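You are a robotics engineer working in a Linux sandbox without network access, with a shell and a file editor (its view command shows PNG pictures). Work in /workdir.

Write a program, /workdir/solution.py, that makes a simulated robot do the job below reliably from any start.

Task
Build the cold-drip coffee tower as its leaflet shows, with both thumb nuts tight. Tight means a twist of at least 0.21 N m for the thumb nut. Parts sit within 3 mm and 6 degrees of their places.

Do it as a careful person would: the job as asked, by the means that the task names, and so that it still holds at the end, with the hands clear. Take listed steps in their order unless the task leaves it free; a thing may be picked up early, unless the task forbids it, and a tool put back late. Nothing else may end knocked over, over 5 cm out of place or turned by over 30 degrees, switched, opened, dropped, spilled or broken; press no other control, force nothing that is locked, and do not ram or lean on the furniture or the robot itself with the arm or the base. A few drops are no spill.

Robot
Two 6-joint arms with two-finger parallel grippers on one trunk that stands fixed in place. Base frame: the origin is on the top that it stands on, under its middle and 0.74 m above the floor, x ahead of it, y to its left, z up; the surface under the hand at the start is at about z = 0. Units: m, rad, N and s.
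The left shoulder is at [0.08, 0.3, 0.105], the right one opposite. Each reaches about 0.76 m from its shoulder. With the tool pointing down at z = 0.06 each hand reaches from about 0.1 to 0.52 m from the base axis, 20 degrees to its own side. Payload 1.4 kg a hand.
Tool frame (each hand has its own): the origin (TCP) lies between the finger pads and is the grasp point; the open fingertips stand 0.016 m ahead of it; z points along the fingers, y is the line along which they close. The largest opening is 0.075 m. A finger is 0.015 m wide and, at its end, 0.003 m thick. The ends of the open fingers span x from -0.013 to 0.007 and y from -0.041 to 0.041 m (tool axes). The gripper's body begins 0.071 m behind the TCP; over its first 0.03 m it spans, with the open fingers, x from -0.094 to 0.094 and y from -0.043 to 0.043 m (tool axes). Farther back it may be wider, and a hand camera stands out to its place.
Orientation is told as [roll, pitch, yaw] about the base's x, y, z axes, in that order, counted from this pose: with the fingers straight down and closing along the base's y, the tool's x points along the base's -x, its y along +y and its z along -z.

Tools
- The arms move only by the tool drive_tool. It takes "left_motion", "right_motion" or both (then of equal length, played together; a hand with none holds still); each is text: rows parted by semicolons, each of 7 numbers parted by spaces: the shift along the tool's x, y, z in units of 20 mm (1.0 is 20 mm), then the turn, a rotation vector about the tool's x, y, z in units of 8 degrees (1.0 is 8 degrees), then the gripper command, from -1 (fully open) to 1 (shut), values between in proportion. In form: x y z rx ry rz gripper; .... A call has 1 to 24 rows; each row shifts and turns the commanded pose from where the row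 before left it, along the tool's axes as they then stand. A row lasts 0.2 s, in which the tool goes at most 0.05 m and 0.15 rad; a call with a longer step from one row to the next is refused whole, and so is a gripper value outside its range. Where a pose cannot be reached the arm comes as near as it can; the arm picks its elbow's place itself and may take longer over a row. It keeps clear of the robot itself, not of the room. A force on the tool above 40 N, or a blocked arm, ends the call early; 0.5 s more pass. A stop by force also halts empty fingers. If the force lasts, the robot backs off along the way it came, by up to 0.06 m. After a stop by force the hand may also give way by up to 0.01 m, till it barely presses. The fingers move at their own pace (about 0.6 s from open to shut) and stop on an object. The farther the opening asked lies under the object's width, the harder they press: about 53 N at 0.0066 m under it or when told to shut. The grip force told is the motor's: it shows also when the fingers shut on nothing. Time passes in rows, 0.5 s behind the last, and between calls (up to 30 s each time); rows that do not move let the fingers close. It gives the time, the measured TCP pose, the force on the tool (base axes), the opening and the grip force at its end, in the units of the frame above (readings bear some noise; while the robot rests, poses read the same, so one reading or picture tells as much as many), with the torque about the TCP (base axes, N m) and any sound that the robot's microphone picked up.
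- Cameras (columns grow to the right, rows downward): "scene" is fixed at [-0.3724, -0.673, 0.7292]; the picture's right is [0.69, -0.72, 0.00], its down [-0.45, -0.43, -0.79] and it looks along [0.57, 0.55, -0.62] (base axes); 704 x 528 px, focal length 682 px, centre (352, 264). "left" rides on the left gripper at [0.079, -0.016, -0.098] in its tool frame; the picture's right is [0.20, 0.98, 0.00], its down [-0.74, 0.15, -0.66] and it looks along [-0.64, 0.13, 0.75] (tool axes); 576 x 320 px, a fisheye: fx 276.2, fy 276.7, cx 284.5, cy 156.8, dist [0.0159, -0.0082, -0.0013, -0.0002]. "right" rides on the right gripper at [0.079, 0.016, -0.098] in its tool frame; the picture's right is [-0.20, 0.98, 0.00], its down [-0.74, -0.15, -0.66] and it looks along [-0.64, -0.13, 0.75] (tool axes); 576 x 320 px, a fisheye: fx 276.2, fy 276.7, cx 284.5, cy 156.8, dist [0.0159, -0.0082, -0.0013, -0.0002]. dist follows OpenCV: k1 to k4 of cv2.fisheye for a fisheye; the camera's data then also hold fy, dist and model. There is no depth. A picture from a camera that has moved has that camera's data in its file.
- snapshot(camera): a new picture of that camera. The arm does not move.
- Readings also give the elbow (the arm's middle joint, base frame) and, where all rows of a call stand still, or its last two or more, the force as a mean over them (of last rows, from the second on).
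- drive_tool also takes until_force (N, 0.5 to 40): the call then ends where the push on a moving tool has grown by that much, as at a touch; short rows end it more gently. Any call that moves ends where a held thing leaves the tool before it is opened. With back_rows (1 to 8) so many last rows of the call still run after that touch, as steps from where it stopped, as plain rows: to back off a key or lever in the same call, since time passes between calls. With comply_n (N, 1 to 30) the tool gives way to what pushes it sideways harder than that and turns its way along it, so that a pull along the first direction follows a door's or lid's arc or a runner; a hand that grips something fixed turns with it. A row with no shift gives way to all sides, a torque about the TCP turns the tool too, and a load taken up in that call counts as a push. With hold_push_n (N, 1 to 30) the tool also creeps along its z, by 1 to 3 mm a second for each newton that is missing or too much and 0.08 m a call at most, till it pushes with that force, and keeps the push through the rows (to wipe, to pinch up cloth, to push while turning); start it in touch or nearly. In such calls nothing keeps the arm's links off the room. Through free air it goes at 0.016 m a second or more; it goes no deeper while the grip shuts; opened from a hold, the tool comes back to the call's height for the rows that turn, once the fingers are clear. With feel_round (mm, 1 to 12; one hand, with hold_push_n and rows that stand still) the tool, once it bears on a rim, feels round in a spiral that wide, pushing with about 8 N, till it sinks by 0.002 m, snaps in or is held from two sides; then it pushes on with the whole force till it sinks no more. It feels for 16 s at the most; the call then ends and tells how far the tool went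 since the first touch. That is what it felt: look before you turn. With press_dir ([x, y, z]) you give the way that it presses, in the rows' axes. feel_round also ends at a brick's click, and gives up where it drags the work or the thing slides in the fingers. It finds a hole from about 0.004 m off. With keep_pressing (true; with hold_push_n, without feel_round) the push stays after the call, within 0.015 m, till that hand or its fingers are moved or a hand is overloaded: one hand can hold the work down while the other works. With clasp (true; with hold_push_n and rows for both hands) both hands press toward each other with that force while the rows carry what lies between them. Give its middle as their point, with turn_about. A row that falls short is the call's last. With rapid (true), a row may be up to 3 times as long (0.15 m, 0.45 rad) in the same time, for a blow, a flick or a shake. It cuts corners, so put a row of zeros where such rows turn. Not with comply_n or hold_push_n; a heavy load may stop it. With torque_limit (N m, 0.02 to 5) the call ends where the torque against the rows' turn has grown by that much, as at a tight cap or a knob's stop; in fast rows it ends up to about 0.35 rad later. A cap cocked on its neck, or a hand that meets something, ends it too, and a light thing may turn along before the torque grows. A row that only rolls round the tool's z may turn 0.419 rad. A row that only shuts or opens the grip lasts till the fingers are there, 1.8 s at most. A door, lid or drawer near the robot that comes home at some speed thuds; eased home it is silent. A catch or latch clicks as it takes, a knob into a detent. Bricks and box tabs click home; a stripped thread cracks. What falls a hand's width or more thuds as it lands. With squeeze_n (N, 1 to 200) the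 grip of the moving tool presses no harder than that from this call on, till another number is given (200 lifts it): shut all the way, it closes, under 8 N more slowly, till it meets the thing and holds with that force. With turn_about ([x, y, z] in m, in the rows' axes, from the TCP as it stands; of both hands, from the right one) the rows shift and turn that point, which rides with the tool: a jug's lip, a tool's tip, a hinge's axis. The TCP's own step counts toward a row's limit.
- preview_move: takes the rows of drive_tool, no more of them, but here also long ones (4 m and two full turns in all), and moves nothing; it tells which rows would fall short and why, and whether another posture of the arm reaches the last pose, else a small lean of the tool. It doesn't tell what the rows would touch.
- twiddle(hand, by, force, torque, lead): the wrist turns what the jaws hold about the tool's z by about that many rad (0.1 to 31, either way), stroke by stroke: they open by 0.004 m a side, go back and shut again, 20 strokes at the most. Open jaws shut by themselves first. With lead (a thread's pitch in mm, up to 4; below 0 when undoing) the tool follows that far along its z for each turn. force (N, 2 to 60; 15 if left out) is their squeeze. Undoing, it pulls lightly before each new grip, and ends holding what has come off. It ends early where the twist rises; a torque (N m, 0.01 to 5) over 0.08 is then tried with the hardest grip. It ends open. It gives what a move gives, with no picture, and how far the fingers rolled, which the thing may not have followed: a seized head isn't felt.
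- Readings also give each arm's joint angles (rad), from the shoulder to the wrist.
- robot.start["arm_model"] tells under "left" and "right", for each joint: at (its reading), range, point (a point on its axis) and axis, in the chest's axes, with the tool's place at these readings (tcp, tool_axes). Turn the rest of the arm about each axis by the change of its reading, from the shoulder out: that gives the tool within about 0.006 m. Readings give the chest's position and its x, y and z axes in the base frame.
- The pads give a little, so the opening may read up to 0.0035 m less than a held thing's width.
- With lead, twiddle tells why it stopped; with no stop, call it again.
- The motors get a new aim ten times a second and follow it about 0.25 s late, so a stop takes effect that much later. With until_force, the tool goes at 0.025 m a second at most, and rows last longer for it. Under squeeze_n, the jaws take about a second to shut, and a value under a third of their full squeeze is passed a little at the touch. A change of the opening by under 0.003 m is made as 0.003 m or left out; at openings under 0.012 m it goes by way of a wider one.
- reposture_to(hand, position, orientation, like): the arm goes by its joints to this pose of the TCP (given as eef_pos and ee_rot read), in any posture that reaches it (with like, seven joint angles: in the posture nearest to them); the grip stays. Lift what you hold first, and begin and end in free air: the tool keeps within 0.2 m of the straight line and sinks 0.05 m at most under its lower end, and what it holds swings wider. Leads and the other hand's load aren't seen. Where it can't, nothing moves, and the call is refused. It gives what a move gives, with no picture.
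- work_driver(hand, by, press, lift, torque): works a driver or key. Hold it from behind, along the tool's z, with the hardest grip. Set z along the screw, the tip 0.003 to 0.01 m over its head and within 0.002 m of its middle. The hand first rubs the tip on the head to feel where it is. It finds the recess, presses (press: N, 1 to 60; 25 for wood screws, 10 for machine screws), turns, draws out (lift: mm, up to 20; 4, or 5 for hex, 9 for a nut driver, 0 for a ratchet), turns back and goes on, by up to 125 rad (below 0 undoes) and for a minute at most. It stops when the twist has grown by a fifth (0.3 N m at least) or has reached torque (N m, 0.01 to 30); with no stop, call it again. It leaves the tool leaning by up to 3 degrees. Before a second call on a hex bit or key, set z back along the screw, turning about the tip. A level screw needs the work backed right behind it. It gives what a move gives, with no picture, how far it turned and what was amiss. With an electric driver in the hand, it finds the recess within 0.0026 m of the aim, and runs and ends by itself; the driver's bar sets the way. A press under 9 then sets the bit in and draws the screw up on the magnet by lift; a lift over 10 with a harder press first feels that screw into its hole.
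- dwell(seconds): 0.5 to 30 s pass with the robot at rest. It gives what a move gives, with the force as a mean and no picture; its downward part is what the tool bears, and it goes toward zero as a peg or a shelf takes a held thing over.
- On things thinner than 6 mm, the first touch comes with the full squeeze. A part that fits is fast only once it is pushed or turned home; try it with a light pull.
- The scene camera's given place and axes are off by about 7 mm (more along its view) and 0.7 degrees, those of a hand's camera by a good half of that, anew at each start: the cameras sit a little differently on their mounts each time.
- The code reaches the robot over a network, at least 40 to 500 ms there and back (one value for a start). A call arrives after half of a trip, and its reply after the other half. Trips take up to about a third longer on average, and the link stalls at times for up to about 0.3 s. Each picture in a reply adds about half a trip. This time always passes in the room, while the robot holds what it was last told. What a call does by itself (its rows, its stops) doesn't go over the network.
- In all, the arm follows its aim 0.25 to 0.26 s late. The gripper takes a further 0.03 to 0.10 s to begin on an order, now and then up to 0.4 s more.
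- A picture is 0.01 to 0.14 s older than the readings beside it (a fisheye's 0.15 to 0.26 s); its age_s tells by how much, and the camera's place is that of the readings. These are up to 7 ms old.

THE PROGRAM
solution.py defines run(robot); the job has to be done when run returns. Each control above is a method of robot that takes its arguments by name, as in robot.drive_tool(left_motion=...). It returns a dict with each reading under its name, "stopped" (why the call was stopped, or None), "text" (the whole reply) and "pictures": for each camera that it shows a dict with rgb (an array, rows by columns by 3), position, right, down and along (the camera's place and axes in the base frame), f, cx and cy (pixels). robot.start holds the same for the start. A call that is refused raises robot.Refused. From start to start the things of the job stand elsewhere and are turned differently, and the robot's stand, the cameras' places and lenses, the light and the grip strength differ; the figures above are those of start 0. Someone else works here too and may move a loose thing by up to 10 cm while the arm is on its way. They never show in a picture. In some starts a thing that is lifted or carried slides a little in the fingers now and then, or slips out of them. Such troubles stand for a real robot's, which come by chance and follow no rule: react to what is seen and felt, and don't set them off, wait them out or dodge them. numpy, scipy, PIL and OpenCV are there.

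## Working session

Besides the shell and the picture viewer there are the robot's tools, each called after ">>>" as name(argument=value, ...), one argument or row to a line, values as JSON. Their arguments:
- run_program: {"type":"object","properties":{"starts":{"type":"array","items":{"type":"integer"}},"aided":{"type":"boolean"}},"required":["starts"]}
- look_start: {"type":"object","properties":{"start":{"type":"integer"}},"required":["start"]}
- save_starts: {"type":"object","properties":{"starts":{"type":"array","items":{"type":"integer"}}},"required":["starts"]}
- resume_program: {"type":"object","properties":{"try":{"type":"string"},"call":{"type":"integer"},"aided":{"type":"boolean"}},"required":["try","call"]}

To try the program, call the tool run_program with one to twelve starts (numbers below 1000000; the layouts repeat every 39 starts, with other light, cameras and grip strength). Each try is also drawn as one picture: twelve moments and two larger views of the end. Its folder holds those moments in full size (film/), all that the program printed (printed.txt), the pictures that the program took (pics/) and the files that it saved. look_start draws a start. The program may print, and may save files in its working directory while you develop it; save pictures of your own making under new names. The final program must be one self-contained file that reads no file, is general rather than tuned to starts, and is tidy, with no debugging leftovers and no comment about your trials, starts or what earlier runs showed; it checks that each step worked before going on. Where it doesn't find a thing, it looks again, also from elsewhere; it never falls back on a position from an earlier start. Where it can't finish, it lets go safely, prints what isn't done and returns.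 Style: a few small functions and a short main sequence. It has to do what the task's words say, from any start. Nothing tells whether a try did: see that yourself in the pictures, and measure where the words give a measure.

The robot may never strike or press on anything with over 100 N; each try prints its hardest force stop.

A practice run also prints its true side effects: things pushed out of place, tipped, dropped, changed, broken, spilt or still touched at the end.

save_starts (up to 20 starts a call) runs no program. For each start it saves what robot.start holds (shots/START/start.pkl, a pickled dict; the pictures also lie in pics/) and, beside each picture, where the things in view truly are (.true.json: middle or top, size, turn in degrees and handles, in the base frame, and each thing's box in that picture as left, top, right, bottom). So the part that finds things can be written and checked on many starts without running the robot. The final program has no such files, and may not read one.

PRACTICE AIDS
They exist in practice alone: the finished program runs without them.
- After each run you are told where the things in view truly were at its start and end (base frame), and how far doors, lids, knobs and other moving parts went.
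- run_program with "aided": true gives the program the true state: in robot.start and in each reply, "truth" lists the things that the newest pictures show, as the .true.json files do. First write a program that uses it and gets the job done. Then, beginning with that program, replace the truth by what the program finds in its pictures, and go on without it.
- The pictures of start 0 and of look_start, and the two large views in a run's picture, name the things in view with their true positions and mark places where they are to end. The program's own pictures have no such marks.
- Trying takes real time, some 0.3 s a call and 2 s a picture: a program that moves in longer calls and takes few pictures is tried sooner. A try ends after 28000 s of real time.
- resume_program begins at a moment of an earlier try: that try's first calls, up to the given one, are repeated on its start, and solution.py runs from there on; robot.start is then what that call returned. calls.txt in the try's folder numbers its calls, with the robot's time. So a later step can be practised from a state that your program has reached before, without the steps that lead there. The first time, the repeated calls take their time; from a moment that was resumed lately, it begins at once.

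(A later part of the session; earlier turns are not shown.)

View /tmp/m.png

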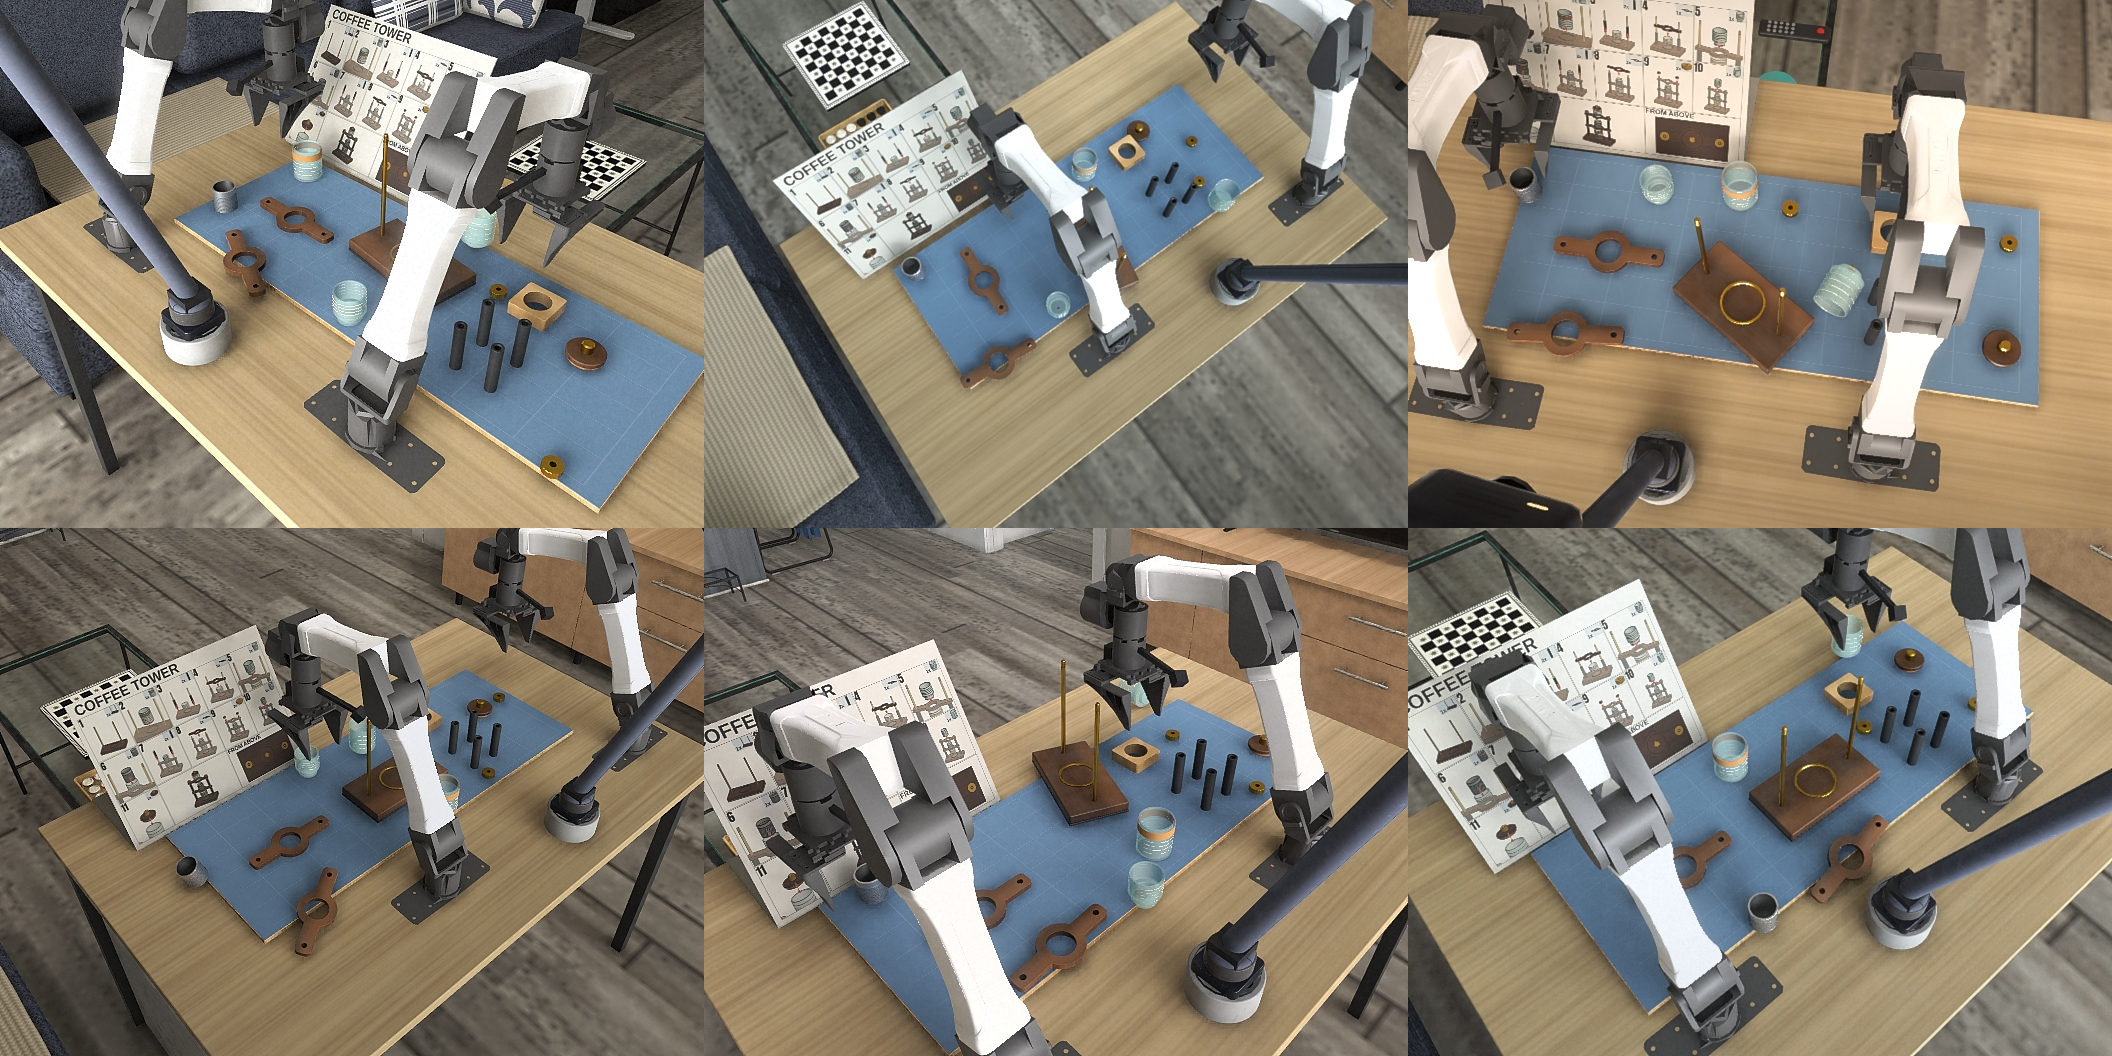

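```bash
cd /workdir; cat > /tmp/dump.py <<'E'
import json,glob,os,collections
import numpy as np
D=collections.defaultdict(list)
for s in range(39):
    if not os.path.exists(f'shots/{s}'): continue
    seen={}
    for c in ['scene','left','right']:
        try: T=json.load(open(f'shots/{s}/pics/000_{c}.true.json'))['things']
        except Exception as e: continue
        for t in T: seen[(t['name'],tuple(t.get('centre',[])))]=t
    for (n,_),t in seen.items(): D[n].append((s,t))
for n,L in D.items():
    print('==',n,len(L))
    if n in('spacer tube',):
        for s in range(39):
            q=[t for ss,t in L if ss==s]
            print(s,[(t['centre'],t['tilt']) for t in q])
        continue
    for s,t in L: print(s,t['centre'],t['size'] if t['size']!=L[0][1]['size'] else '',t['yaw'],t['tilt'] or '',{k:v for k,v in t.items() if k not in('name','centre','size','yaw','tilt','foot_top_z','box')} or '',end=' | ')
    print()
E
python3 /tmp/dump.py
```

```text
== tower base 38
0 [0.348, -0.119, 0.12]  -98.0   | 1 [0.236, 0.207, 0.12]  -12.0   | 2 [0.258, -0.079, 0.12]  57.0   | 3 [0.3, 0.19, 0.12]  -90.0   | 4 [0.432, -0.162, 0.12]  -23.0   | 5 [0.25, -0.06, 0.12]  -90.0   | 6 [0.387, 0.178, 0.12]  -50.0   | 7 [0.3, -0.11, 0.12]  -90.0   | 8 [0.272, -0.126, 0.12]  -52.0   | 9 [0.3, 0.19, 0.12]  -90.0   | 10 [0.305, -0.088, 0.12]  -73.0   | 11 [0.228, 0.108, 0.12]  -82.0   | 12 [0.3, -0.01, 0.12]  -90.0   | 13 [0.255, -0.086, 0.12]  -173.0   | 14 [0.273, -0.043, 0.12]  174.0   | 15 [0.195, -0.1, 0.12]  110.0   | 16 [0.191, 0.109, 0.12]  36.0   | 17 [0.207, -0.05, 0.12]  35.0   | 18 [0.289, -0.056, 0.12]  -91.0   | 19 [0.33, -0.071, 0.12]  14.0   | 20 [0.281, 0.124, 0.12]  -79.0   | 21 [0.294, -0.1, 0.12]  -90.0   | 22 [0.153, 0.072, 0.116]  76.0 8  | 23 [0.262, -0.135,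 0.12]  -92.0   | 24 [0.457, -0.159, 0.118]  -11.0 2  | 25 [0.219, -0.067, 0.12]  49.0   | 26 [0.228, -0.057, 0.12]  -21.0   | 27 [0.294, 0.077, 0.12]  -89.0   | 28 [0.364, -0.086, 0.12]  150.0   | 29 [0.242, 0.144, 0.12]  89.0   | 31 [0.167, -0.092, 0.12]  118.0   | 32 [0.17, -0.066, 0.118]  23.0 2  | 33 [0.321, -0.042, 0.12]  -172.0   | 34 [0.299, 0.136, 0.12]  -90.0   | 35 [0.294, -0.113, 0.12]  -90.0   | 36 [0.224, 0.194, 0.12]  0.0   | 37 [0.201, -0.095, 0.12]  -47.0   | 38 [0.3, 0.09, 0.12]  -90.0   | 
== coffee carafe 38
0 [0.433, 0.224, 0.043]  56.0   | 1 [0.426, 0.106, 0.043]  12.0   | 2 [0.454, -0.044, 0.043]  -154.0   | 3 [0.194, 0.16, 0.043]  -68.0   | 4 [0.231, -0.135, 0.043]  9.0   | 5 [0.375, 0.021, 0.043]  41.0   | 6 [0.231, 0.246, 0.043]  -97.0   | 7 [0.415, -0.046, 0.043]  139.0   | 8 [0.393, 0.114, 0.043]  81.0   | 9 [0.444, 0.551, 0.043]  -61.0   | 10 [0.429, 0.086, 0.043]  -16.0   | 11 [0.494, 0.066, 0.04]  -134.0 19  | 12 [0.453, 0.055, 0.043]  -75.0   | 13 [0.442, 0.07, 0.043]  -114.0   | 14 [0.448, -0.01, 0.043]  -58.0   | 15 [0.361, -0.063, 0.043]  72.0   | 16 [0.387, 0.19, 0.043]  68.0   | 17 [0.418, 0.176, 0.043]  -173.0   | 18 [0.167, -0.018, 0.043]  -36.0   | 19 [0.444, 0.159, 0.043]  33.0   | 20 [0.432, 0.238, 0.043]  -172.0   | 21 [0.405, -0.082, 0.043]  107.0   | 22 [0.38, 0.534, 0.04]  104.0 19  | 23 [0.42, 0.025, 0.043]  -119.0   | 24 [0.258, 0.008, 0.043]  91.0   | 25 [0.434, 0.087, 0.043]  -169.0   | 26 [0.41, 0.184, 0.043]  112.0   | 27 [0.437, -0.005, 0.043]  157.0   | 28 [0.387, 0.083, 0.043]  -89.0   | 29 [0.326, 0.601, 0.043]  157.0   | 31 [0.37, -0.087, 0.043]  -76.0   | 32 [0.279, 0.084, 0.043]  65.0   | 33 [0.151, -0.114, 0.039]  71.0 15  | 34 [0.337, 0.288, 0.043]  98.0   | 35 [0.402, 0.022, 0.043]  79.0   | 36 [0.342, 0.558,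 0.043]  3.0   | 37 [0.397, -0.093, 0.043]  -35.0   | 38 [0.419, 0.086, 0.043]  -3.0   | 
== spacer tube 152
0 [([0.223, -0.311, 0.05], 0), ([0.288, -0.311, 0.05], 0), ([0.223, -0.371, 0.05], 0), ([0.288, -0.371, 0.05], 0)]
1 [([0.22, 0.015, 0.05], 0), ([0.285, 0.014, 0.05], 0), ([0.22, -0.045, 0.05], 0), ([0.285, -0.046, 0.05], 0)]
2 [([0.235, -0.28, 0.05], 0), ([0.3, -0.28, 0.05], 0), ([0.235, -0.34, 0.05], 0), ([0.3, -0.34, 0.05], 0)]
3 [([0.235, 0.02, 0.05], 0), ([0.3, 0.02, 0.05], 0), ([0.235, -0.04, 0.05], 0), ([0.3, -0.04, 0.05], 0)]
4 [([0.235, -0.28, 0.05], 0), ([0.3, -0.28, 0.05], 0), ([0.235, -0.34, 0.05], 0), ([0.3, -0.34, 0.05], 0)]
5 [([0.185, -0.23, 0.05], 0), ([0.25, -0.23, 0.05], 0), ([0.185, -0.29, 0.05], 0), ([0.25, -0.29, 0.05], 0)]
6 [([0.235, 0.02, 0.05], 0), ([0.3, 0.02, 0.05], 0), ([0.235, -0.04, 0.05], 0), ([0.3, -0.04, 0.05], 0)]
7 [([0.235, -0.28, 0.05], 0), ([0.3, -0.28, 0.05], 0), ([0.235, -0.34, 0.05], 0), ([0.3, -0.34, 0.05], 0)]
8 [([0.235, -0.28, 0.05], 0), ([0.3, -0.28, 0.05], 0), ([0.235, -0.34, 0.05], 0), ([0.3, -0.34, 0.05], 0)]
9 [([0.235, 0.02, 0.05], 0), ([0.3, 0.02, 0.05], 0), ([0.235, -0.04, 0.05], 0), ([0.3, -0.04, 0.05], 0)]
10 [([0.202, -0.234, 0.05], 0), ([0.267, -0.237, 0.05], 0), ([0.199, -0.294, 0.05], 0), ([0.264, -0.297, 0.05], 0)]
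11 [([0.213, -0.068, 0.05], 0), ([0.278, -0.069, 0.05], 0), ([0.212, -0.128, 0.05], 0), ([0.277, -0.129, 0.05], 0)]
12 [([0.235, -0.18, 0.05], 0), ([0.3, -0.18, 0.05], 0), ([0.235, -0.24, 0.05], 0), ([0.3, -0.24, 0.05], 0)]
13 [([0.235, -0.28, 0.05], 0), ([0.3, -0.28, 0.05], 0), ([0.235, -0.34, 0.05], 0), ([0.3, -0.34, 0.05], 0)]
14 [([0.235, -0.28, 0.05], 0), ([0.3, -0.28, 0.05], 0), ([0.235, -0.34, 0.05], 0), ([0.3, -0.34, 0.05], 0)]
15 [([0.211, -0.298, 0.05], 0), ([0.276, -0.296, 0.05], 0), ([0.213, -0.358, 0.05], 0), ([0.278, -0.356, 0.05], 0)]
16 [([0.2, -0.033, 0.05], 0), ([0.265, -0.036, 0.05], 0), ([0.197, -0.093, 0.05], 0), ([0.262, -0.096, 0.05], 0)]
17 [([0.235, -0.18, 0.05], 0), ([0.3, -0.18, 0.05], 0), ([0.235, -0.24, 0.05], 0), ([0.3, -0.24, 0.05], 0)]
18 [([0.221, -0.225, 0.05], 0), ([0.286, -0.226, 0.05], 0), ([0.221, -0.285, 0.05], 0), ([0.286, -0.286, 0.05], 0)]
19 [([0.235, -0.18, 0.05], 0), ([0.3, -0.18, 0.05], 0), ([0.235, -0.24, 0.05], 0), ([0.3, -0.24, 0.05], 0)]
20 [([0.231, -0.083, 0.05], 0), ([0.296, -0.084, 0.05], 0), ([0.231, -0.143, 0.05], 0), ([0.296, -0.144, 0.05], 0)]
21 [([0.228, -0.27, 0.05], 0), ([0.293, -0.27, 0.05], 0), ([0.227, -0.33, 0.05], 0), ([0.292, -0.33, 0.05], 0)]
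22 [([0.235, -0.08, 0.05], 0), ([0.3, -0.08, 0.05], 0), ([0.235, -0.14, 0.05], 0), ([0.3, -0.14, 0.05], 0)]
23 [([0.235, -0.28, 0.05], 0), ([0.3, -0.28, 0.05], 0), ([0.235, -0.34, 0.05], 0), ([0.3, -0.34, 0.05], 0)]
24 [([0.235, -0.28, 0.05], 0), ([0.3, -0.28, 0.05], 0), ([0.235, -0.34, 0.05], 0), ([0.3, -0.34, 0.05], 0)]
25 [([0.235, -0.28, 0.05], 0), ([0.3, -0.28, 0.05], 0), ([0.235, -0.34, 0.05], 0), ([0.3, -0.34, 0.05], 0)]
26 [([0.223, -0.225, 0.05], 0), ([0.288, -0.226, 0.05], 0), ([0.222, -0.285, 0.05], 0), ([0.287, -0.286, 0.05], 0)]
27 [([0.231, -0.093, 0.05], 0), ([0.296, -0.093, 0.05], 0), ([0.232, -0.153, 0.05], 0), ([0.297, -0.153, 0.05], 0)]
28 [([0.225, -0.271, 0.05], 0), ([0.29, -0.27, 0.05], 0), ([0.227, -0.331, 0.05], 0), ([0.292, -0.33, 0.05], 0)]
29 [([0.235, 0.02, 0.05], 0), ([0.3, 0.02, 0.05], 0), ([0.235, -0.04, 0.05], 0), ([0.3, -0.04, 0.05], 0)]
30 []
31 [([0.214, -0.298, 0.05], 0), ([0.279, -0.3, 0.05], 0), ([0.212, -0.358, 0.05], 0), ([0.277, -0.36, 0.05], 0)]
32 [([0.209, -0.246, 0.05], 0), ([0.274, -0.246, 0.05], 0), ([0.209, -0.306, 0.05], 0), ([0.274, -0.306, 0.05], 0)]
33 [([0.235, -0.28, 0.05], 0), ([0.3, -0.28, 0.05], 0), ([0.235, -0.34, 0.05], 0), ([0.3, -0.34, 0.05], 0)]
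34 [([0.234, -0.034, 0.05], 0), ([0.299, -0.034, 0.05], 0), ([0.233, -0.094, 0.05], 0), ([0.298, -0.094, 0.05], 0)]
35 [([0.228, -0.283, 0.05], 0), ([0.293, -0.283, 0.05], 0), ([0.228, -0.343, 0.05], 0), ([0.293, -0.343, 0.05], 0)]
36 [([0.195, -0.028, 0.05], 0), ([0.26, -0.03, 0.05], 0), ([0.193, -0.088, 0.05], 0), ([0.258, -0.09, 0.05], 0)]
37 [([0.235, -0.28, 0.05], 0), ([0.3, -0.28, 0.05], 0), ([0.235, -0.34, 0.05], 0), ([0.3, -0.34, 0.05], 0)]
38 [([0.235, -0.08, 0.05], 0), ([0.3, -0.08, 0.05], 0), ([0.235, -0.14, 0.05], 0), ([0.3, -0.14, 0.05], 0)]
== tower shelf 76
0 [0.161, 0.088, 0.015]  65.0   | 0 [0.305, 0.119, 0.015]  -90.0   | 1 [0.165, 0.534, 0.015]  84.0   | 1 [0.338, 0.457, 0.015]  178.0   | 2 [0.175, 0.185, 0.015]  96.0   | 2 [0.32, 0.15, 0.015]  -90.0   | 3 [0.159, 0.513, 0.013]  124.0 9  | 3 [0.32, 0.45, 0.015]  -90.0   | 4 [0.192, 0.111, 0.015]  94.0   | 4 [0.32, 0.15, 0.015]  -90.0   | 5 [0.116, -0.012, 0.014]  100.0 15  | 5 [0.27, 0.2, 0.015]  -90.0   | 6 [0.205, 0.492, 0.015]  107.0   | 6 [0.361, 0.586, 0.015]  96.0   | 7 [0.161, 0.006, 0.013]  -83.0 13  | 7 [0.292, 0.096, 0.015]  89.0   | 8 [0.162, 0.086, 0.014]  -13.0 6  | 8 [0.288, 0.264, 0.015]  41.0   | 9 [0.162, 0.479, 0.014]  -138.0 7  | 9 [0.32, 0.45, 0.015]  -90.0   | 10 [0.207, 0.197, 0.015]  -93.0   | 10 [0.307, 0.192, 0.015]  -93.0   | 11 [0.174, 0.433, 0.015]  -102.0   | 11 [0.314, 0.395, 0.015]  85.0   | 12 [0.164, -0.05, 0.014]  -78.0 14  | 12 [0.228, 0.29, 0.015]  -47.0   | 13 [0.168, 0.128, 0.015]  68.0 13  | 13 [0.32, 0.15, 0.015]  -90.0   | 14 [0.165, 0.209, 0.014]  -87.0 15  | 14 [0.32, 0.15, 0.015]  -90.0   | 15 [0.165, 0.2, 0.015]  90.0   | 15 [0.282, 0.134, 0.015]  -88.0   | 16 [0.198, 0.418, 0.015]  75.0   | 16 [0.307, 0.392, 0.015]  -93.0   | 17 [0.28, 0.395, 0.015]  1.0   |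 17 [0.276, 0.196, 0.015]  -83.0   | 18 [0.211, 0.188, 0.015]  -86.0   | 18 [0.312, 0.204, 0.015]  -91.0   | 19 [0.224, 0.325, 0.015]  -88.0   | 19 [0.32, 0.25, 0.015]  -90.0   | 20 [0.217, 0.347, 0.015]  -90.0   | 20 [0.317, 0.346, 0.015]  -90.0   | 21 [0.213, 0.141, 0.015]  91.0   | 21 [0.316, 0.16, 0.015]  -90.0   | 22 [0.162, 0.431, 0.014]  154.0 6  | 22 [0.32, 0.35, 0.015]  -90.0   | 23 [0.205, 0.077, 0.015]  99.0   | 23 [0.32, 0.15, 0.015]  -90.0   | 24 [0.195, 0.193, 0.015]  -60.0   | 24 [0.32, 0.15, 0.015]  -90.0   | 25 [0.172, 0.17, 0.015]  101.0   | 25 [0.332, 0.222, 0.015]  81.0   | 26 [0.162, 0.141, 0.015]  -177.0 6  | 26 [0.192, 0.289, 0.015]  91.0   | 27 [0.212, 0.337, 0.015]  -89.0   | 27 [0.31, 0.317, 0.015]  -93.0   | 28 [0.175, 0.151, 0.015]  61.0   | 28 [0.3, 0.161, 0.015]  -89.0   | 29 [0.171, 0.447, 0.015]  -127.0   | 29 [0.32, 0.45, 0.015]  -90.0   | 31 [0.188, 0.139, 0.015]  48.0   | 31 [0.366, 0.299, 0.015]  5.0 16  | 32 [0.324, 0.357, 0.015]  179.0 16  | 32 [0.222, 0.228, 0.015]  27.0   | 33 [0.193, 0.19, 0.015]  -67.0   | 33 [0.32, 0.15, 0.015]  -90.0   | 34 [0.165, 0.398, 0.014]  -91.0 15  | 34 [0.284, 0.432, 0.015]  82.0   | 35 [0.216, 0.147, 0.015]  -90.0   | 35 [0.316, 0.146, 0.015]  -90.0   | 36 [0.162, 0.481, 0.015]  112.0   | 36 [0.409, 0.121, 0.015]  -86.0   | 37 [0.193, 0.215, 0.015]  79.0   | 37 [0.32, 0.15, 0.015]  -90.0   | 38 [0.184, 0.431, 0.015]  74.0   | 38 [0.378, 0.373, 0.015]  2.0   | 
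== grounds cylinder 38
0 [0.19, -0.133, 0.037]  173.0   | 1 [0.188, 0.358, 0.037]  56.0   | 2 [0.437, 0.091, 0.037]  -176.0   | 3 [0.46, 0.296, 0.037]  8.0   | 4 [0.171, -0.042, 0.037]  -99.0   | 5 [0.37, 0.21, 0.037]  -90.0   | 6 [0.426, 0.388, 0.037]  120.0   | 7 [0.424, 0.26, 0.037]  -26.0   | 8 [0.44, -0.111, 0.037]  138.0   | 9 [0.413, 0.408, 0.037]  -96.0   | 10 [0.169, 0.057, 0.037]  -150.0   | 11 [0.448, 0.284, 0.037]  -5.0   | 12 [0.44, 0.316, 0.037]  -112.0   | 13 [0.433, 0.234, 0.037]  -77.0   | 14 [0.419, 0.308, 0.037]  -163.0   | 15 [0.284, 0.275, 0.037]  -65.0   | 16 [0.339, 0.534, 0.037]  -76.0   | 17 [0.113, 0.105, 0.025]  -91.0 90  | 18 [0.296, 0.352, 0.037]  13.0   | 19 [0.395, 0.06, 0.037]  -58.0   | 20 [0.28, 0.486, 0.037]  -22.0   | 21 [0.406, 0.064, 0.037]  -169.0   | 22 [0.336, 0.189, 0.037]  -22.0   | 23 [0.385, 0.372, 0.027]  -179.0 70  | 24 [0.444, -0.013, 0.037]  -103.0   | 25 [0.404, -0.103, 0.037]  167.0   | 26 [0.397, -0.091, 0.037]  -117.0   | 27 [0.415, 0.279, 0.037]  108.0   | 28 [0.409, 0.159, 0.037]  5.0   | 29 [0.43, 0.431, 0.037]  12.0   | 31 [0.481, -0.192, 0.037]  30.0   | 32 [0.414, -0.072, 0.037]  120.0   | 33 [0.419, -0.166, 0.037]  -178.0   | 34 [0.424, 0.112, 0.037]  -157.0   | 35 [0.267, 0.288, 0.037]  97.0   | 36 [0.34, 0.299, 0.037]  -23.0   | 37 [0.305, 0.287, 0.037]  76.0   | 38 [0.399, 0.19, 0.037]  89.0   | 
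== coffee strainer 38
0 [0.245, 0.249, 0.033]  80.0   | 1 [0.448, 0.571, 0.033]  -158.0   | 2 [0.41, 0.308, 0.033]  46.0   | 3 [0.37, 0.636, 0.029]  -115.0 20  | 4 [0.462, 0.246, 0.033]  -144.0   | 5 [0.125, 0.159, 0.033]  176.0   | 6 [0.468, 0.557, 0.033]  -170.0   | 7 [0.308, 0.307, 0.033]  -173.0   | 8 [0.448, 0.28, 0.033]  149.0   | 9 [0.434, 0.3, 0.033]  17.0   | 10 [0.418, 0.211, 0.033]  116.0   | 11 [0.339, 0.202, 0.033]  11.0   | 12 [0.453, 0.403, 0.033]  -23.0   | 13 [0.4, 0.336, 0.029]  69.0 20  | 14 [0.461, 0.085, 0.033]  91.0   | 15 [0.397, 0.23, 0.033]  30.0   | 16 [0.409, 0.302, 0.033]  42.0   | 17 [0.402, 0.291, 0.033]  26.0   | 18 [0.421, 0.13, 0.033]  -143.0   | 19 [0.453, 0.366, 0.033]  45.0   | 20 [0.455, 0.475, 0.033]  -126.0   | 21 [0.312, 0.31, 0.033]  69.0   | 22 [0.442, 0.184, 0.033]  -119.0   | 23 [0.314, 0.303, 0.033]  -106.0   | 24 [0.18, 0.016, 0.033]  30.0   | 25 [0.446, 0.319, 0.033]  129.0   | 26 [0.448, 0.359, 0.033]  98.0   | 27 [0.42, 0.507, 0.033]  -7.0   | 28 [0.399, 0.241, 0.033]  177.0   | 29 [0.404, 0.277, 0.033]  14.0   | 31 [0.391, 0.19, 0.033]  -19.0   | 32 [0.16, 0.061, 0.033]  -6.0   | 33 [0.441, 0.239, 0.033]  24.0   | 34 [0.453, 0.38, 0.033]  -78.0   | 35 [0.427, 0.209, 0.033]  -171.0   | 36 [0.215, 0.307, 0.033]  120.0   | 37 [0.471, 0.085, 0.033]  -179.0   | 38 [0.455, 0.499, 0.033]  -90.0   | 
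== water flask 38
0 [0.475, -0.162, 0.05]  -31.0   | 1 [0.168, -0.101, 0.05]  0.0   | 2 [0.307, -0.227, 0.039]  -112.0 90  | 3 [0.431, 0.167, 0.05]  88.0   | 4 [0.559, -0.475, 0.029]  -93.0 90  | 5 [0.459, -0.335, 0.04]  -98.0   | 6 [0.393, -0.11, 0.039]  -175.0 90  | 7 [0.416, -0.395, 0.05]  31.0   | 8 [0.226, -0.48, 0.05]  -178.0   | 9 [0.173, 0.22, 0.05]  -89.0   | 10 [0.167, -0.447, 0.05]  -14.0   | 11 [0.393, -0.09, 0.051]  -91.0   | 12 [0.419, -0.048, 0.05]  -88.0   | 13 [0.402, -0.409, 0.05]  -138.0   | 14 [0.442, -0.182, 0.05]  -99.0   | 15 [0.435, -0.168, 0.05]  24.0   | 16 [0.372, 0.057, 0.05]  -8.0   | 17 [0.441, -0.036, 0.05]  156.0   | 18 [0.325, -0.36, 0.05]  -172.0   | 19 [0.274, 0.088, 0.05]  174.0   | 20 [0.488, 0.078, 0.05]  -43.0   | 21 [0.312, -0.48, 0.05]  -29.0   | 22 [0.488, 0.09, 0.05]  164.0   | 23 [0.4, -0.125, 0.05]  156.0   | 24 [0.101, -0.456, 0.029]  97.0 90  | 25 [0.473, -0.366, 0.05]  0.0   | 26 [0.329, -0.346, 0.05]  88.0   | 27 [0.193, 0.025, 0.05]  -81.0   | 28 [0.179, -0.464, 0.05]  -104.0   | 29 [0.489, 0.054, 0.05]  57.0   | 31 [0.308, -0.205, 0.05]  88.0   | 32 [0.414, -0.441, 0.05]  8.0   | 33 [0.496, -0.277, 0.05]  40.0   | 34 [0.488, -0.216, 0.05]  -101.0   | 35 [0.418, -0.441, 0.05]  109.0   | 36 [0.487, -0.076, 0.035]  -117.0 30  | 37 [0.434, -0.376, 0.05]  -135.0   | 38 [0.479, -0.252, 0.05]  127.0   | 
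== flask lid 38
0 [0.367, -0.435, 0.025]  -104.0   | 1 [0.431, -0.068, 0.025]  57.0   | 2 [0.248, -0.479, 0.025]  84.0   | 3 [0.359, -0.134, 0.025]  100.0   | 4 [0.265, -0.504, 0.025]  -133.0   | 5 [0.355, -0.405, 0.025]  82.0   | 6 [0.159, -0.077, 0.022]  -69.0 20  | 7 [0.507, -0.27, 0.023]  77.0 23  | 8 [0.411, -0.381, 0.025]  -141.0   | 9 [0.421, 0.123, 0.025]  59.0   | 10 [0.455, -0.118, 0.025]  100.0   | 11 [0.445, -0.184, 0.025]  161.0   | 12 [0.231, -0.313, 0.025]  -166.0   | 13 [0.486, -0.191, 0.025]  -160.0   | 14 [0.355, -0.417, 0.025]  -30.0   | 15 [0.329, -0.522, 0.025]  -118.0   | 16 [0.48, 0.115, 0.023]  -70.0 24  | 17 [0.491, -0.146, 0.025]  -17.0   | 18 [0.476, -0.246, 0.025]  -78.0   | 19 [0.383, -0.4, 0.025]  -91.0   | 20 [0.361, -0.031, 0.025]  86.0   | 21 [0.463, -0.385, 0.025]  106.0   | 22 [0.407, -0.177, 0.025]  11.0   | 23 [0.162, -0.458, 0.023]  -20.0 22  | 24 [0.38, -0.449, 0.025]  34.0   | 25 [0.367, -0.399, 0.025]  158.0   | 26 [0.464, -0.185, 0.025]  91.0   | 27 [0.176, -0.123, 0.025]  81.0   | 28 [0.471, -0.236, 0.025]  143.0   | 29 [0.171, -0.02, 0.025]  -43.0   | 31 [0.383, -0.39, 0.025]  -80.0   | 32 [0.471, -0.161, 0.025]  -74.0   | 33 [0.403, -0.478, 0.025]  92.0   | 34 [0.172, 0.014, 0.025]  144.0   | 35 [0.482, -0.248, 0.025]  88.0   | 36 [0.3, -0.172, 0.025]  -72.0   | 37 [0.449, -0.212, 0.025]  155.0   | 38 [0.16, -0.039, 0.022]  31.0 21  | 
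== thumb nut 76
0 [0.165, -0.503, 0.017]  -111.0   | 0 [0.393, -0.266, 0.017]  155.0   | 1 [0.331, -0.158, 0.017]  -107.0   | 1 [0.237, -0.101, 0.017]  131.0   | 2 [0.437, -0.13, 0.017]  27.0   | 2 [0.426, -0.487, 0.017]  6.0   | 3 [0.357, -0.199, 0.017]  -103.0   | 3 [0.195, 0.022, 0.017]  -112.0   | 4 [0.199, -0.382, 0.017]  149.0   | 4 [0.41, -0.406, 0.017]  -45.0   | 5 [0.289, -0.216, 0.017]  -174.0   | 5 [0.197, -0.413, 0.017]  35.0   | 6 [0.185, 0.087, 0.017]  175.0   | 6 [0.473, -0.155, 0.017]  -49.0   | 7 [0.447, -0.163, 0.017]  93.0   | 7 [0.185, -0.242, 0.017]  86.0   | 8 [0.445, -0.488, 0.017]  -123.0   | 8 [0.432, -0.185, 0.017]  -2.0   | 9 [0.187, 0.086, 0.017]  -66.0   | 9 [0.507, -0.146, 0.012]  39.0 54  | 10 [0.293, -0.363, 0.017]  13.0   | 10 [0.438, -0.382, 0.017]  -95.0   | 11 [0.164, -0.076, 0.017]  -80.0   | 11 [0.335, -0.068, 0.017]  -13.0   | 12 [0.39, -0.369, 0.017]  -97.0   | 12 [0.341, -0.226, 0.017]  -113.0   | 13 [0.233, -0.499, 0.017]  52.0   | 13 [0.467, -0.493, 0.017]  -136.0   | 14 [0.471, -0.474, 0.017]  151.0   | 14 [0.177, -0.157, 0.017]  -71.0   | 15 [0.281, -0.437, 0.017]  93.0   | 15 [0.161, -0.483, 0.017]  43.0   | 16 [0.435, -0.004, 0.017]  33.0   | 16 [0.203, -0.228, 0.017]  -68.0   | 17 [0.184, -0.221, 0.017]  2.0   | 17 [0.446, -0.323, 0.017]  9.0   | 18 [0.41, -0.456, 0.017]  -16.0   | 18 [0.41, -0.157, 0.017]  -9.0   | 19 [0.171, -0.227, 0.017]  -178.0   | 19 [0.496, -0.141, 0.017]  -34.0   | 20 [0.304, -0.308, 0.017]  -93.0   | 20 [0.159, -0.151, 0.012]  80.0 53  | 21 [0.167, -0.148, 0.017]  150.0   | 21 [0.446, -0.165, 0.017]  111.0   | 22 [0.417, -0.255, 0.017]  172.0   | 22 [0.249, -0.208, 0.017]  -5.0   | 23 [0.243, -0.47, 0.017]  25.0   | 23 [0.43, -0.505, 0.017]  -172.0   | 24 [0.487, -0.401, 0.017]  114.0   | 24 [0.34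, -0.261, 0.017]  177.0   | 25 [0.194, -0.438, 0.017]  -114.0   | 25 [0.305, -0.478, 0.017]  -111.0   | 26 [0.242, -0.428, 0.017]  64.0   | 26 [0.219, -0.368, 0.017]  -176.0   | 27 [0.473, -0.205, 0.017]  1.0   | 27 [0.394, -0.199, 0.017]  -164.0   | 28 [0.329, -0.34, 0.017]  -176.0   | 28 [0.389, -0.449, 0.017]  -132.0   | 29 [0.393, 0.149, 0.017]  -3.0   | 29 [0.366, -0.195, 0.017]  -145.0   | 31 [0.24, -0.476, 0.017]  -8.0   | 31 [0.456, -0.282, 0.017]  131.0   | 32 [0.229, -0.205, 0.017]  74.0   | 32 [0.264, -0.434, 0.017]  106.0   | 33 [0.189, -0.491, 0.017]  -155.0   | 33 [0.497, -0.376, 0.017]  -32.0   | 34 [0.389, -0.194, 0.017]  37.0   | 34 [0.506, 0.021, 0.012]  95.0 56  | 35 [0.173, -0.167, 0.017]  170.0   | 35 [0.415, -0.166, 0.017]  152.0   | 36 [0.443, -0.148, 0.017]  -138.0   | 36 [0.43, -0.205, 0.017]  -163.0   | 37 [0.341, -0.427, 0.017]  -20.0   | 37 [0.162, -0.456, 0.012]  -105.0 47  | 38 [0.184, 0.104, 0.017]  137.0   | 38 [0.338, -0.278, 0.017]  40.0   | 
== blue work board 38
0 [0.322, -0.141, 0.016]  -90.0   | 1 [0.321, 0.184, 0.016]  -90.0   | 2 [0.335, -0.11, 0.016]  -90.0   | 3 [0.335, 0.19, 0.016]  -90.0   | 4 [0.335, -0.11, 0.016]  -90.0   | 5 [0.285, -0.06, 0.016]  -90.0   | 6 [0.335, 0.19, 0.016]  -90.0   | 7 [0.335, -0.11, 0.016]  -90.0   | 8 [0.335, -0.11, 0.016]  -90.0   | 9 [0.335, 0.19, 0.016]  -90.0   | 10 [0.31, -0.069, 0.016]  -93.0   | 11 [0.316, 0.101, 0.016]  -91.0   | 12 [0.335, -0.01, 0.016]  -90.0   | 13 [0.335, -0.11, 0.016]  -90.0   | 14 [0.335, -0.11, 0.016]  -90.0   | 15 [0.306, -0.125, 0.016]  -88.0   | 16 [0.309, 0.132, 0.016]  -93.0   | 17 [0.335, -0.01, 0.016]  -90.0   | 18 [0.324, -0.056, 0.016]  -91.0   | 19 [0.335, -0.01, 0.016]  -90.0   | 20 [0.331, 0.086, 0.016]  -90.0   | 21 [0.329, -0.1, 0.016]  -90.0   | 22 [0.335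, 0.09, 0.016]  -90.0   | 23 [0.335, -0.11, 0.016]  -90.0   | 24 [0.335, -0.11, 0.016]  -90.0   | 25 [0.335, -0.11, 0.016]  -90.0   | 26 [0.326, -0.056, 0.016]  -91.0   | 27 [0.329, 0.078, 0.016]  -89.0   | 28 [0.321, -0.099, 0.016]  -89.0   | 29 [0.335, 0.19, 0.016]  -90.0   | 31 [0.319, -0.131, 0.016]  -92.0   | 32 [0.308, -0.076, 0.016]  -90.0   | 33 [0.335, -0.11, 0.016]  -90.0   | 34 [0.334, 0.136, 0.016]  -90.0   | 35 [0.329, -0.114, 0.016]  -90.0   | 36 [0.301, 0.139, 0.016]  -92.0   | 37 [0.335, -0.11, 0.016]  -90.0   | 38 [0.335, 0.09, 0.016]  -90.0   | 
== coffee tower leaflet 38
0 [0.603, 0.17, 0.133]  -90.0   | 1 [0.603, 0.47, 0.133]  -90.0   | 2 [0.603, 0.17, 0.133]  -90.0   | 3 [0.603, 0.47, 0.133]  -90.0   | 4 [0.603, 0.17, 0.133]  -90.0   | 5 [0.553, 0.22, 0.133]  -90.0   | 6 [0.603, 0.47, 0.133]  -90.0   | 7 [0.603, 0.17, 0.133]  -90.0   | 8 [0.603, 0.17, 0.133]  -90.0   | 9 [0.603, 0.47, 0.133]  -90.0   | 10 [0.603, 0.17, 0.133]  -90.0   | 11 [0.603, 0.37, 0.133]  -90.0   | 12 [0.603, 0.27, 0.133]  -90.0   | 13 [0.603, 0.17, 0.133]  -90.0   | 14 [0.603, 0.17, 0.133]  -90.0   | 15 [0.603, 0.17, 0.133]  -90.0   | 16 [0.603, 0.47, 0.133]  -90.0   | 17 [0.603, 0.27, 0.133]  -90.0   | 18 [0.603, 0.22, 0.133]  -90.0   | 19 [0.603, 0.27, 0.133]  -90.0   | 20 [0.603, 0.37, 0.133]  -90.0   | 21 [0.603, 0.17, 0.133]  -90.0   | 22 [0.603, 0.37, 0.133]  -90.0   | 23 [0.603, 0.17, 0.133]  -90.0   | 24 [0.603, 0.17, 0.133]  -90.0   | 25 [0.603, 0.17, 0.133]  -90.0   | 26 [0.603, 0.27, 0.133]  -90.0   | 27 [0.603, 0.37, 0.133]  -90.0   | 28 [0.603, 0.17, 0.133]  -90.0   | 29 [0.603, 0.47, 0.133]  -90.0   | 31 [0.603, 0.17, 0.133]  -90.0   | 32 [0.603, 0.27, 0.133]  -90.0   | 33 [0.603, 0.17, 0.133]  -90.0   | 34 [0.603, 0.47, 0.133]  -90.0   | 35 [0.603, 0.17, 0.133]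  -90.0   | 36 [0.597, 0.465, 0.133]  -91.0   | 37 [0.603, 0.17, 0.133]  -90.0   | 38 [0.603, 0.37, 0.133]  -90.0   | 
```

```bash
cd /workdir; python3 -c "
from PIL import Image, ImageDraw
import os
L=[s for s in range(6,39) if s!=30]
for k in range(0,len(L),12):
    W=Image.new('RGB',(528*4,396*3))
    for i,s in enumerate(L[k:k+12]):
        im=Image.open(f'shots/{s}/pics/000_scene.png').resize((528,396),Image.LANCZOS); ImageDraw.Draw(im).text((5,5),str(s),fill=(255,255,0),font_size=24)
        W.paste(im,((i%4)*528,(i//4)*396))
    W.save(f'/tmp/m{k//12}.png')
"
for s in $(seq 0 38); do [ -f shots/$s/pics/000_scene.json ] && python3 -c "
import json
d=json.load(open('shots/$s/pics/000_scene.json')); l=json.load(open('shots/$s/pics/000_left.json'));print($s,d['position'],d['f'],d.get('dist'),l['f'],l['cx'],l['cy'],l['position'])"; done
```

```text
0 [-0.3724, -0.673, 0.7292] 682.4 None 276.2 284.5 156.8 [0.3197, 0.2779, 0.2122]
1 [0.0083, 0.496, 1.1228] 502.7 None 276.2 284.5 156.8 [0.3208, 0.2779, 0.2123]
2 [-0.1018, -0.1643, 1.103] 725.3 None 276.2 284.5 156.8 [0.3209, 0.2776, 0.2121]
3 [-0.4836, 0.9688, 1.0325] 725.3 None 276.2 284.5 156.8 [0.3213, 0.2836, 0.2213]
4 [-0.2305, 0.5145, 0.755] 659.5 None 276.2 284.5 156.8 [0.3197, 0.2774, 0.2124]
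5 [-0.1983, 0.4349, 0.934] 667.0 None 276.2 284.5 156.8 [0.3205, 0.2778, 0.212]
6 [-0.1244, 0.5919, 1.4059] 725.3 None 276.2 284.5 156.8 [0.3212, 0.281, 0.2095]
7 [-0.2001, -0.9615, 0.9825] 725.3 None 276.2 284.5 156.8 [0.3193, 0.2776, 0.2119]
8 [-0.2919, 0.8922, 0.9374] 725.3 None 276.2 284.5 156.8 [0.3207, 0.278, 0.2114]
9 [-0.2422, -0.7926, 1.0324] 725.3 None 276.2 284.5 156.8 [0.321, 0.2794, 0.2273]
10 [-0.0593, -0.1344, 1.1018] 725.3 None 276.2 284.5 156.8 [0.3199, 0.2782, 0.2121]
11 [-0.5985, -0.7764, 1.3781] 725.3 None 276.2 284.5 156.8 [0.3198, 0.278, 0.2067]
12 [0.0634, 0.3717, 1.0762] 667.5 None 276.2 284.5 156.8 [0.3204, 0.2772, 0.2126]
13 [-0.3668, -0.9322, 1.5838] 725.3 None 276.2 284.5 156.8 [0.3195, 0.2779, 0.2125]
14 [-0.4789, -0.8519, 1.5736] 725.3 None 276.2 284.5 156.8 [0.3209, 0.2778, 0.2121]
15 [-0.5975, -1.0689, 1.4189] 725.3 None 276.2 284.5 156.8 [0.3199, 0.2788, 0.2118]
16 [0.0255, 0.3386, 1.1544] 608.3 None 276.2 284.5 156.8 [0.3183, 0.2774, 0.2052]
17 [-0.0893, 0.0133, 0.6227] 288.1 None 276.2 284.5 156.8 [0.3199, 0.2778, 0.2128]
18 [-0.1222, 0.1929, 1.4319] 725.3 None 276.2 284.5 156.8 [0.3202, 0.2772, 0.2122]
19 [-0.2389, 0.5937, 1.2595] 725.3 None 276.2 284.5 156.8 [0.3201, 0.2774, 0.2123]
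20 [-0.1483, 0.3076, 1.4227] 725.3 None 276.2 284.5 156.8 [0.3207, 0.2784, 0.212]
21 [-0.3947, 0.8837, 1.4482] 725.3 None 276.2 284.5 156.8 [0.3202, 0.2783, 0.212]
22 [0.0465, 0.1586, 1.1197] 578.5 None 276.2 284.5 156.8 [0.3195, 0.2777, 0.2129]
23 [-0.2337, -0.7449, 1.2408] 725.3 None 276.2 284.5 156.8 [0.32, 0.2781, 0.2098]
24 [-0.4839, 0.647, 0.9732] 725.3 None 276.2 284.5 156.8 [0.3202, 0.2775, 0.2125]
25 [-0.2213, 0.7885, 1.0738] 725.3 None 276.2 284.5 156.8 [0.3203, 0.278, 0.2234]
26 [0.047, 0.3485, 1.1023] 668.1 None 276.2 284.5 156.8 [0.3202, 0.278, 0.2125]
27 [0.004, 0.0964, 1.1169] 665.2 None 276.2 284.5 156.8 [0.32, 0.2775, 0.2124]
28 [-0.199, -0.7288, 0.7882] 628.6 None 276.2 284.5 156.8 [0.3201, 0.2784, 0.212]
29 [-0.1099, -0.6303, 0.6644] 676.6 None 276.2 284.5 156.8 [0.3201, 0.2778, 0.2203]
31 [-0.0518, 0.7278, 1.1867] 725.3 None 276.2 284.5 156.8 [0.3206, 0.2781, 0.2115]
32 [-1.0615, -1.5055, 1.3206] 725.3 None 276.2 284.5 156.8 [0.3198, 0.2776, 0.2121]
33 [-0.149, -0.909, 1.1428] 725.3 None 276.2 284.5 156.8 [0.3205, 0.2773, 0.2126]
34 [-0.562, -1.006, 1.2413] 725.3 None 276.2 284.5 156.8 [0.3204, 0.2817, 0.2126]
35 [-0.2985, -0.6248, 1.241] 725.3 None 276.2 284.5 156.8 [0.3203, 0.2778, 0.2116]
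36 [-0.443, 1.4394, 1.1775] 725.3 None 276.2 284.5 156.8 [0.3203, 0.2777, 0.2146]
37 [-0.1089, -0.61, 0.9106] 553.1 None 276.2 284.5 156.8 [0.321, 0.278, 0.2116]
38 [0.0378, 0.3004, 1.1147] 549.0 None 276.2 284.5 156.8 [0.3205, 0.2783, 0.2122]
```

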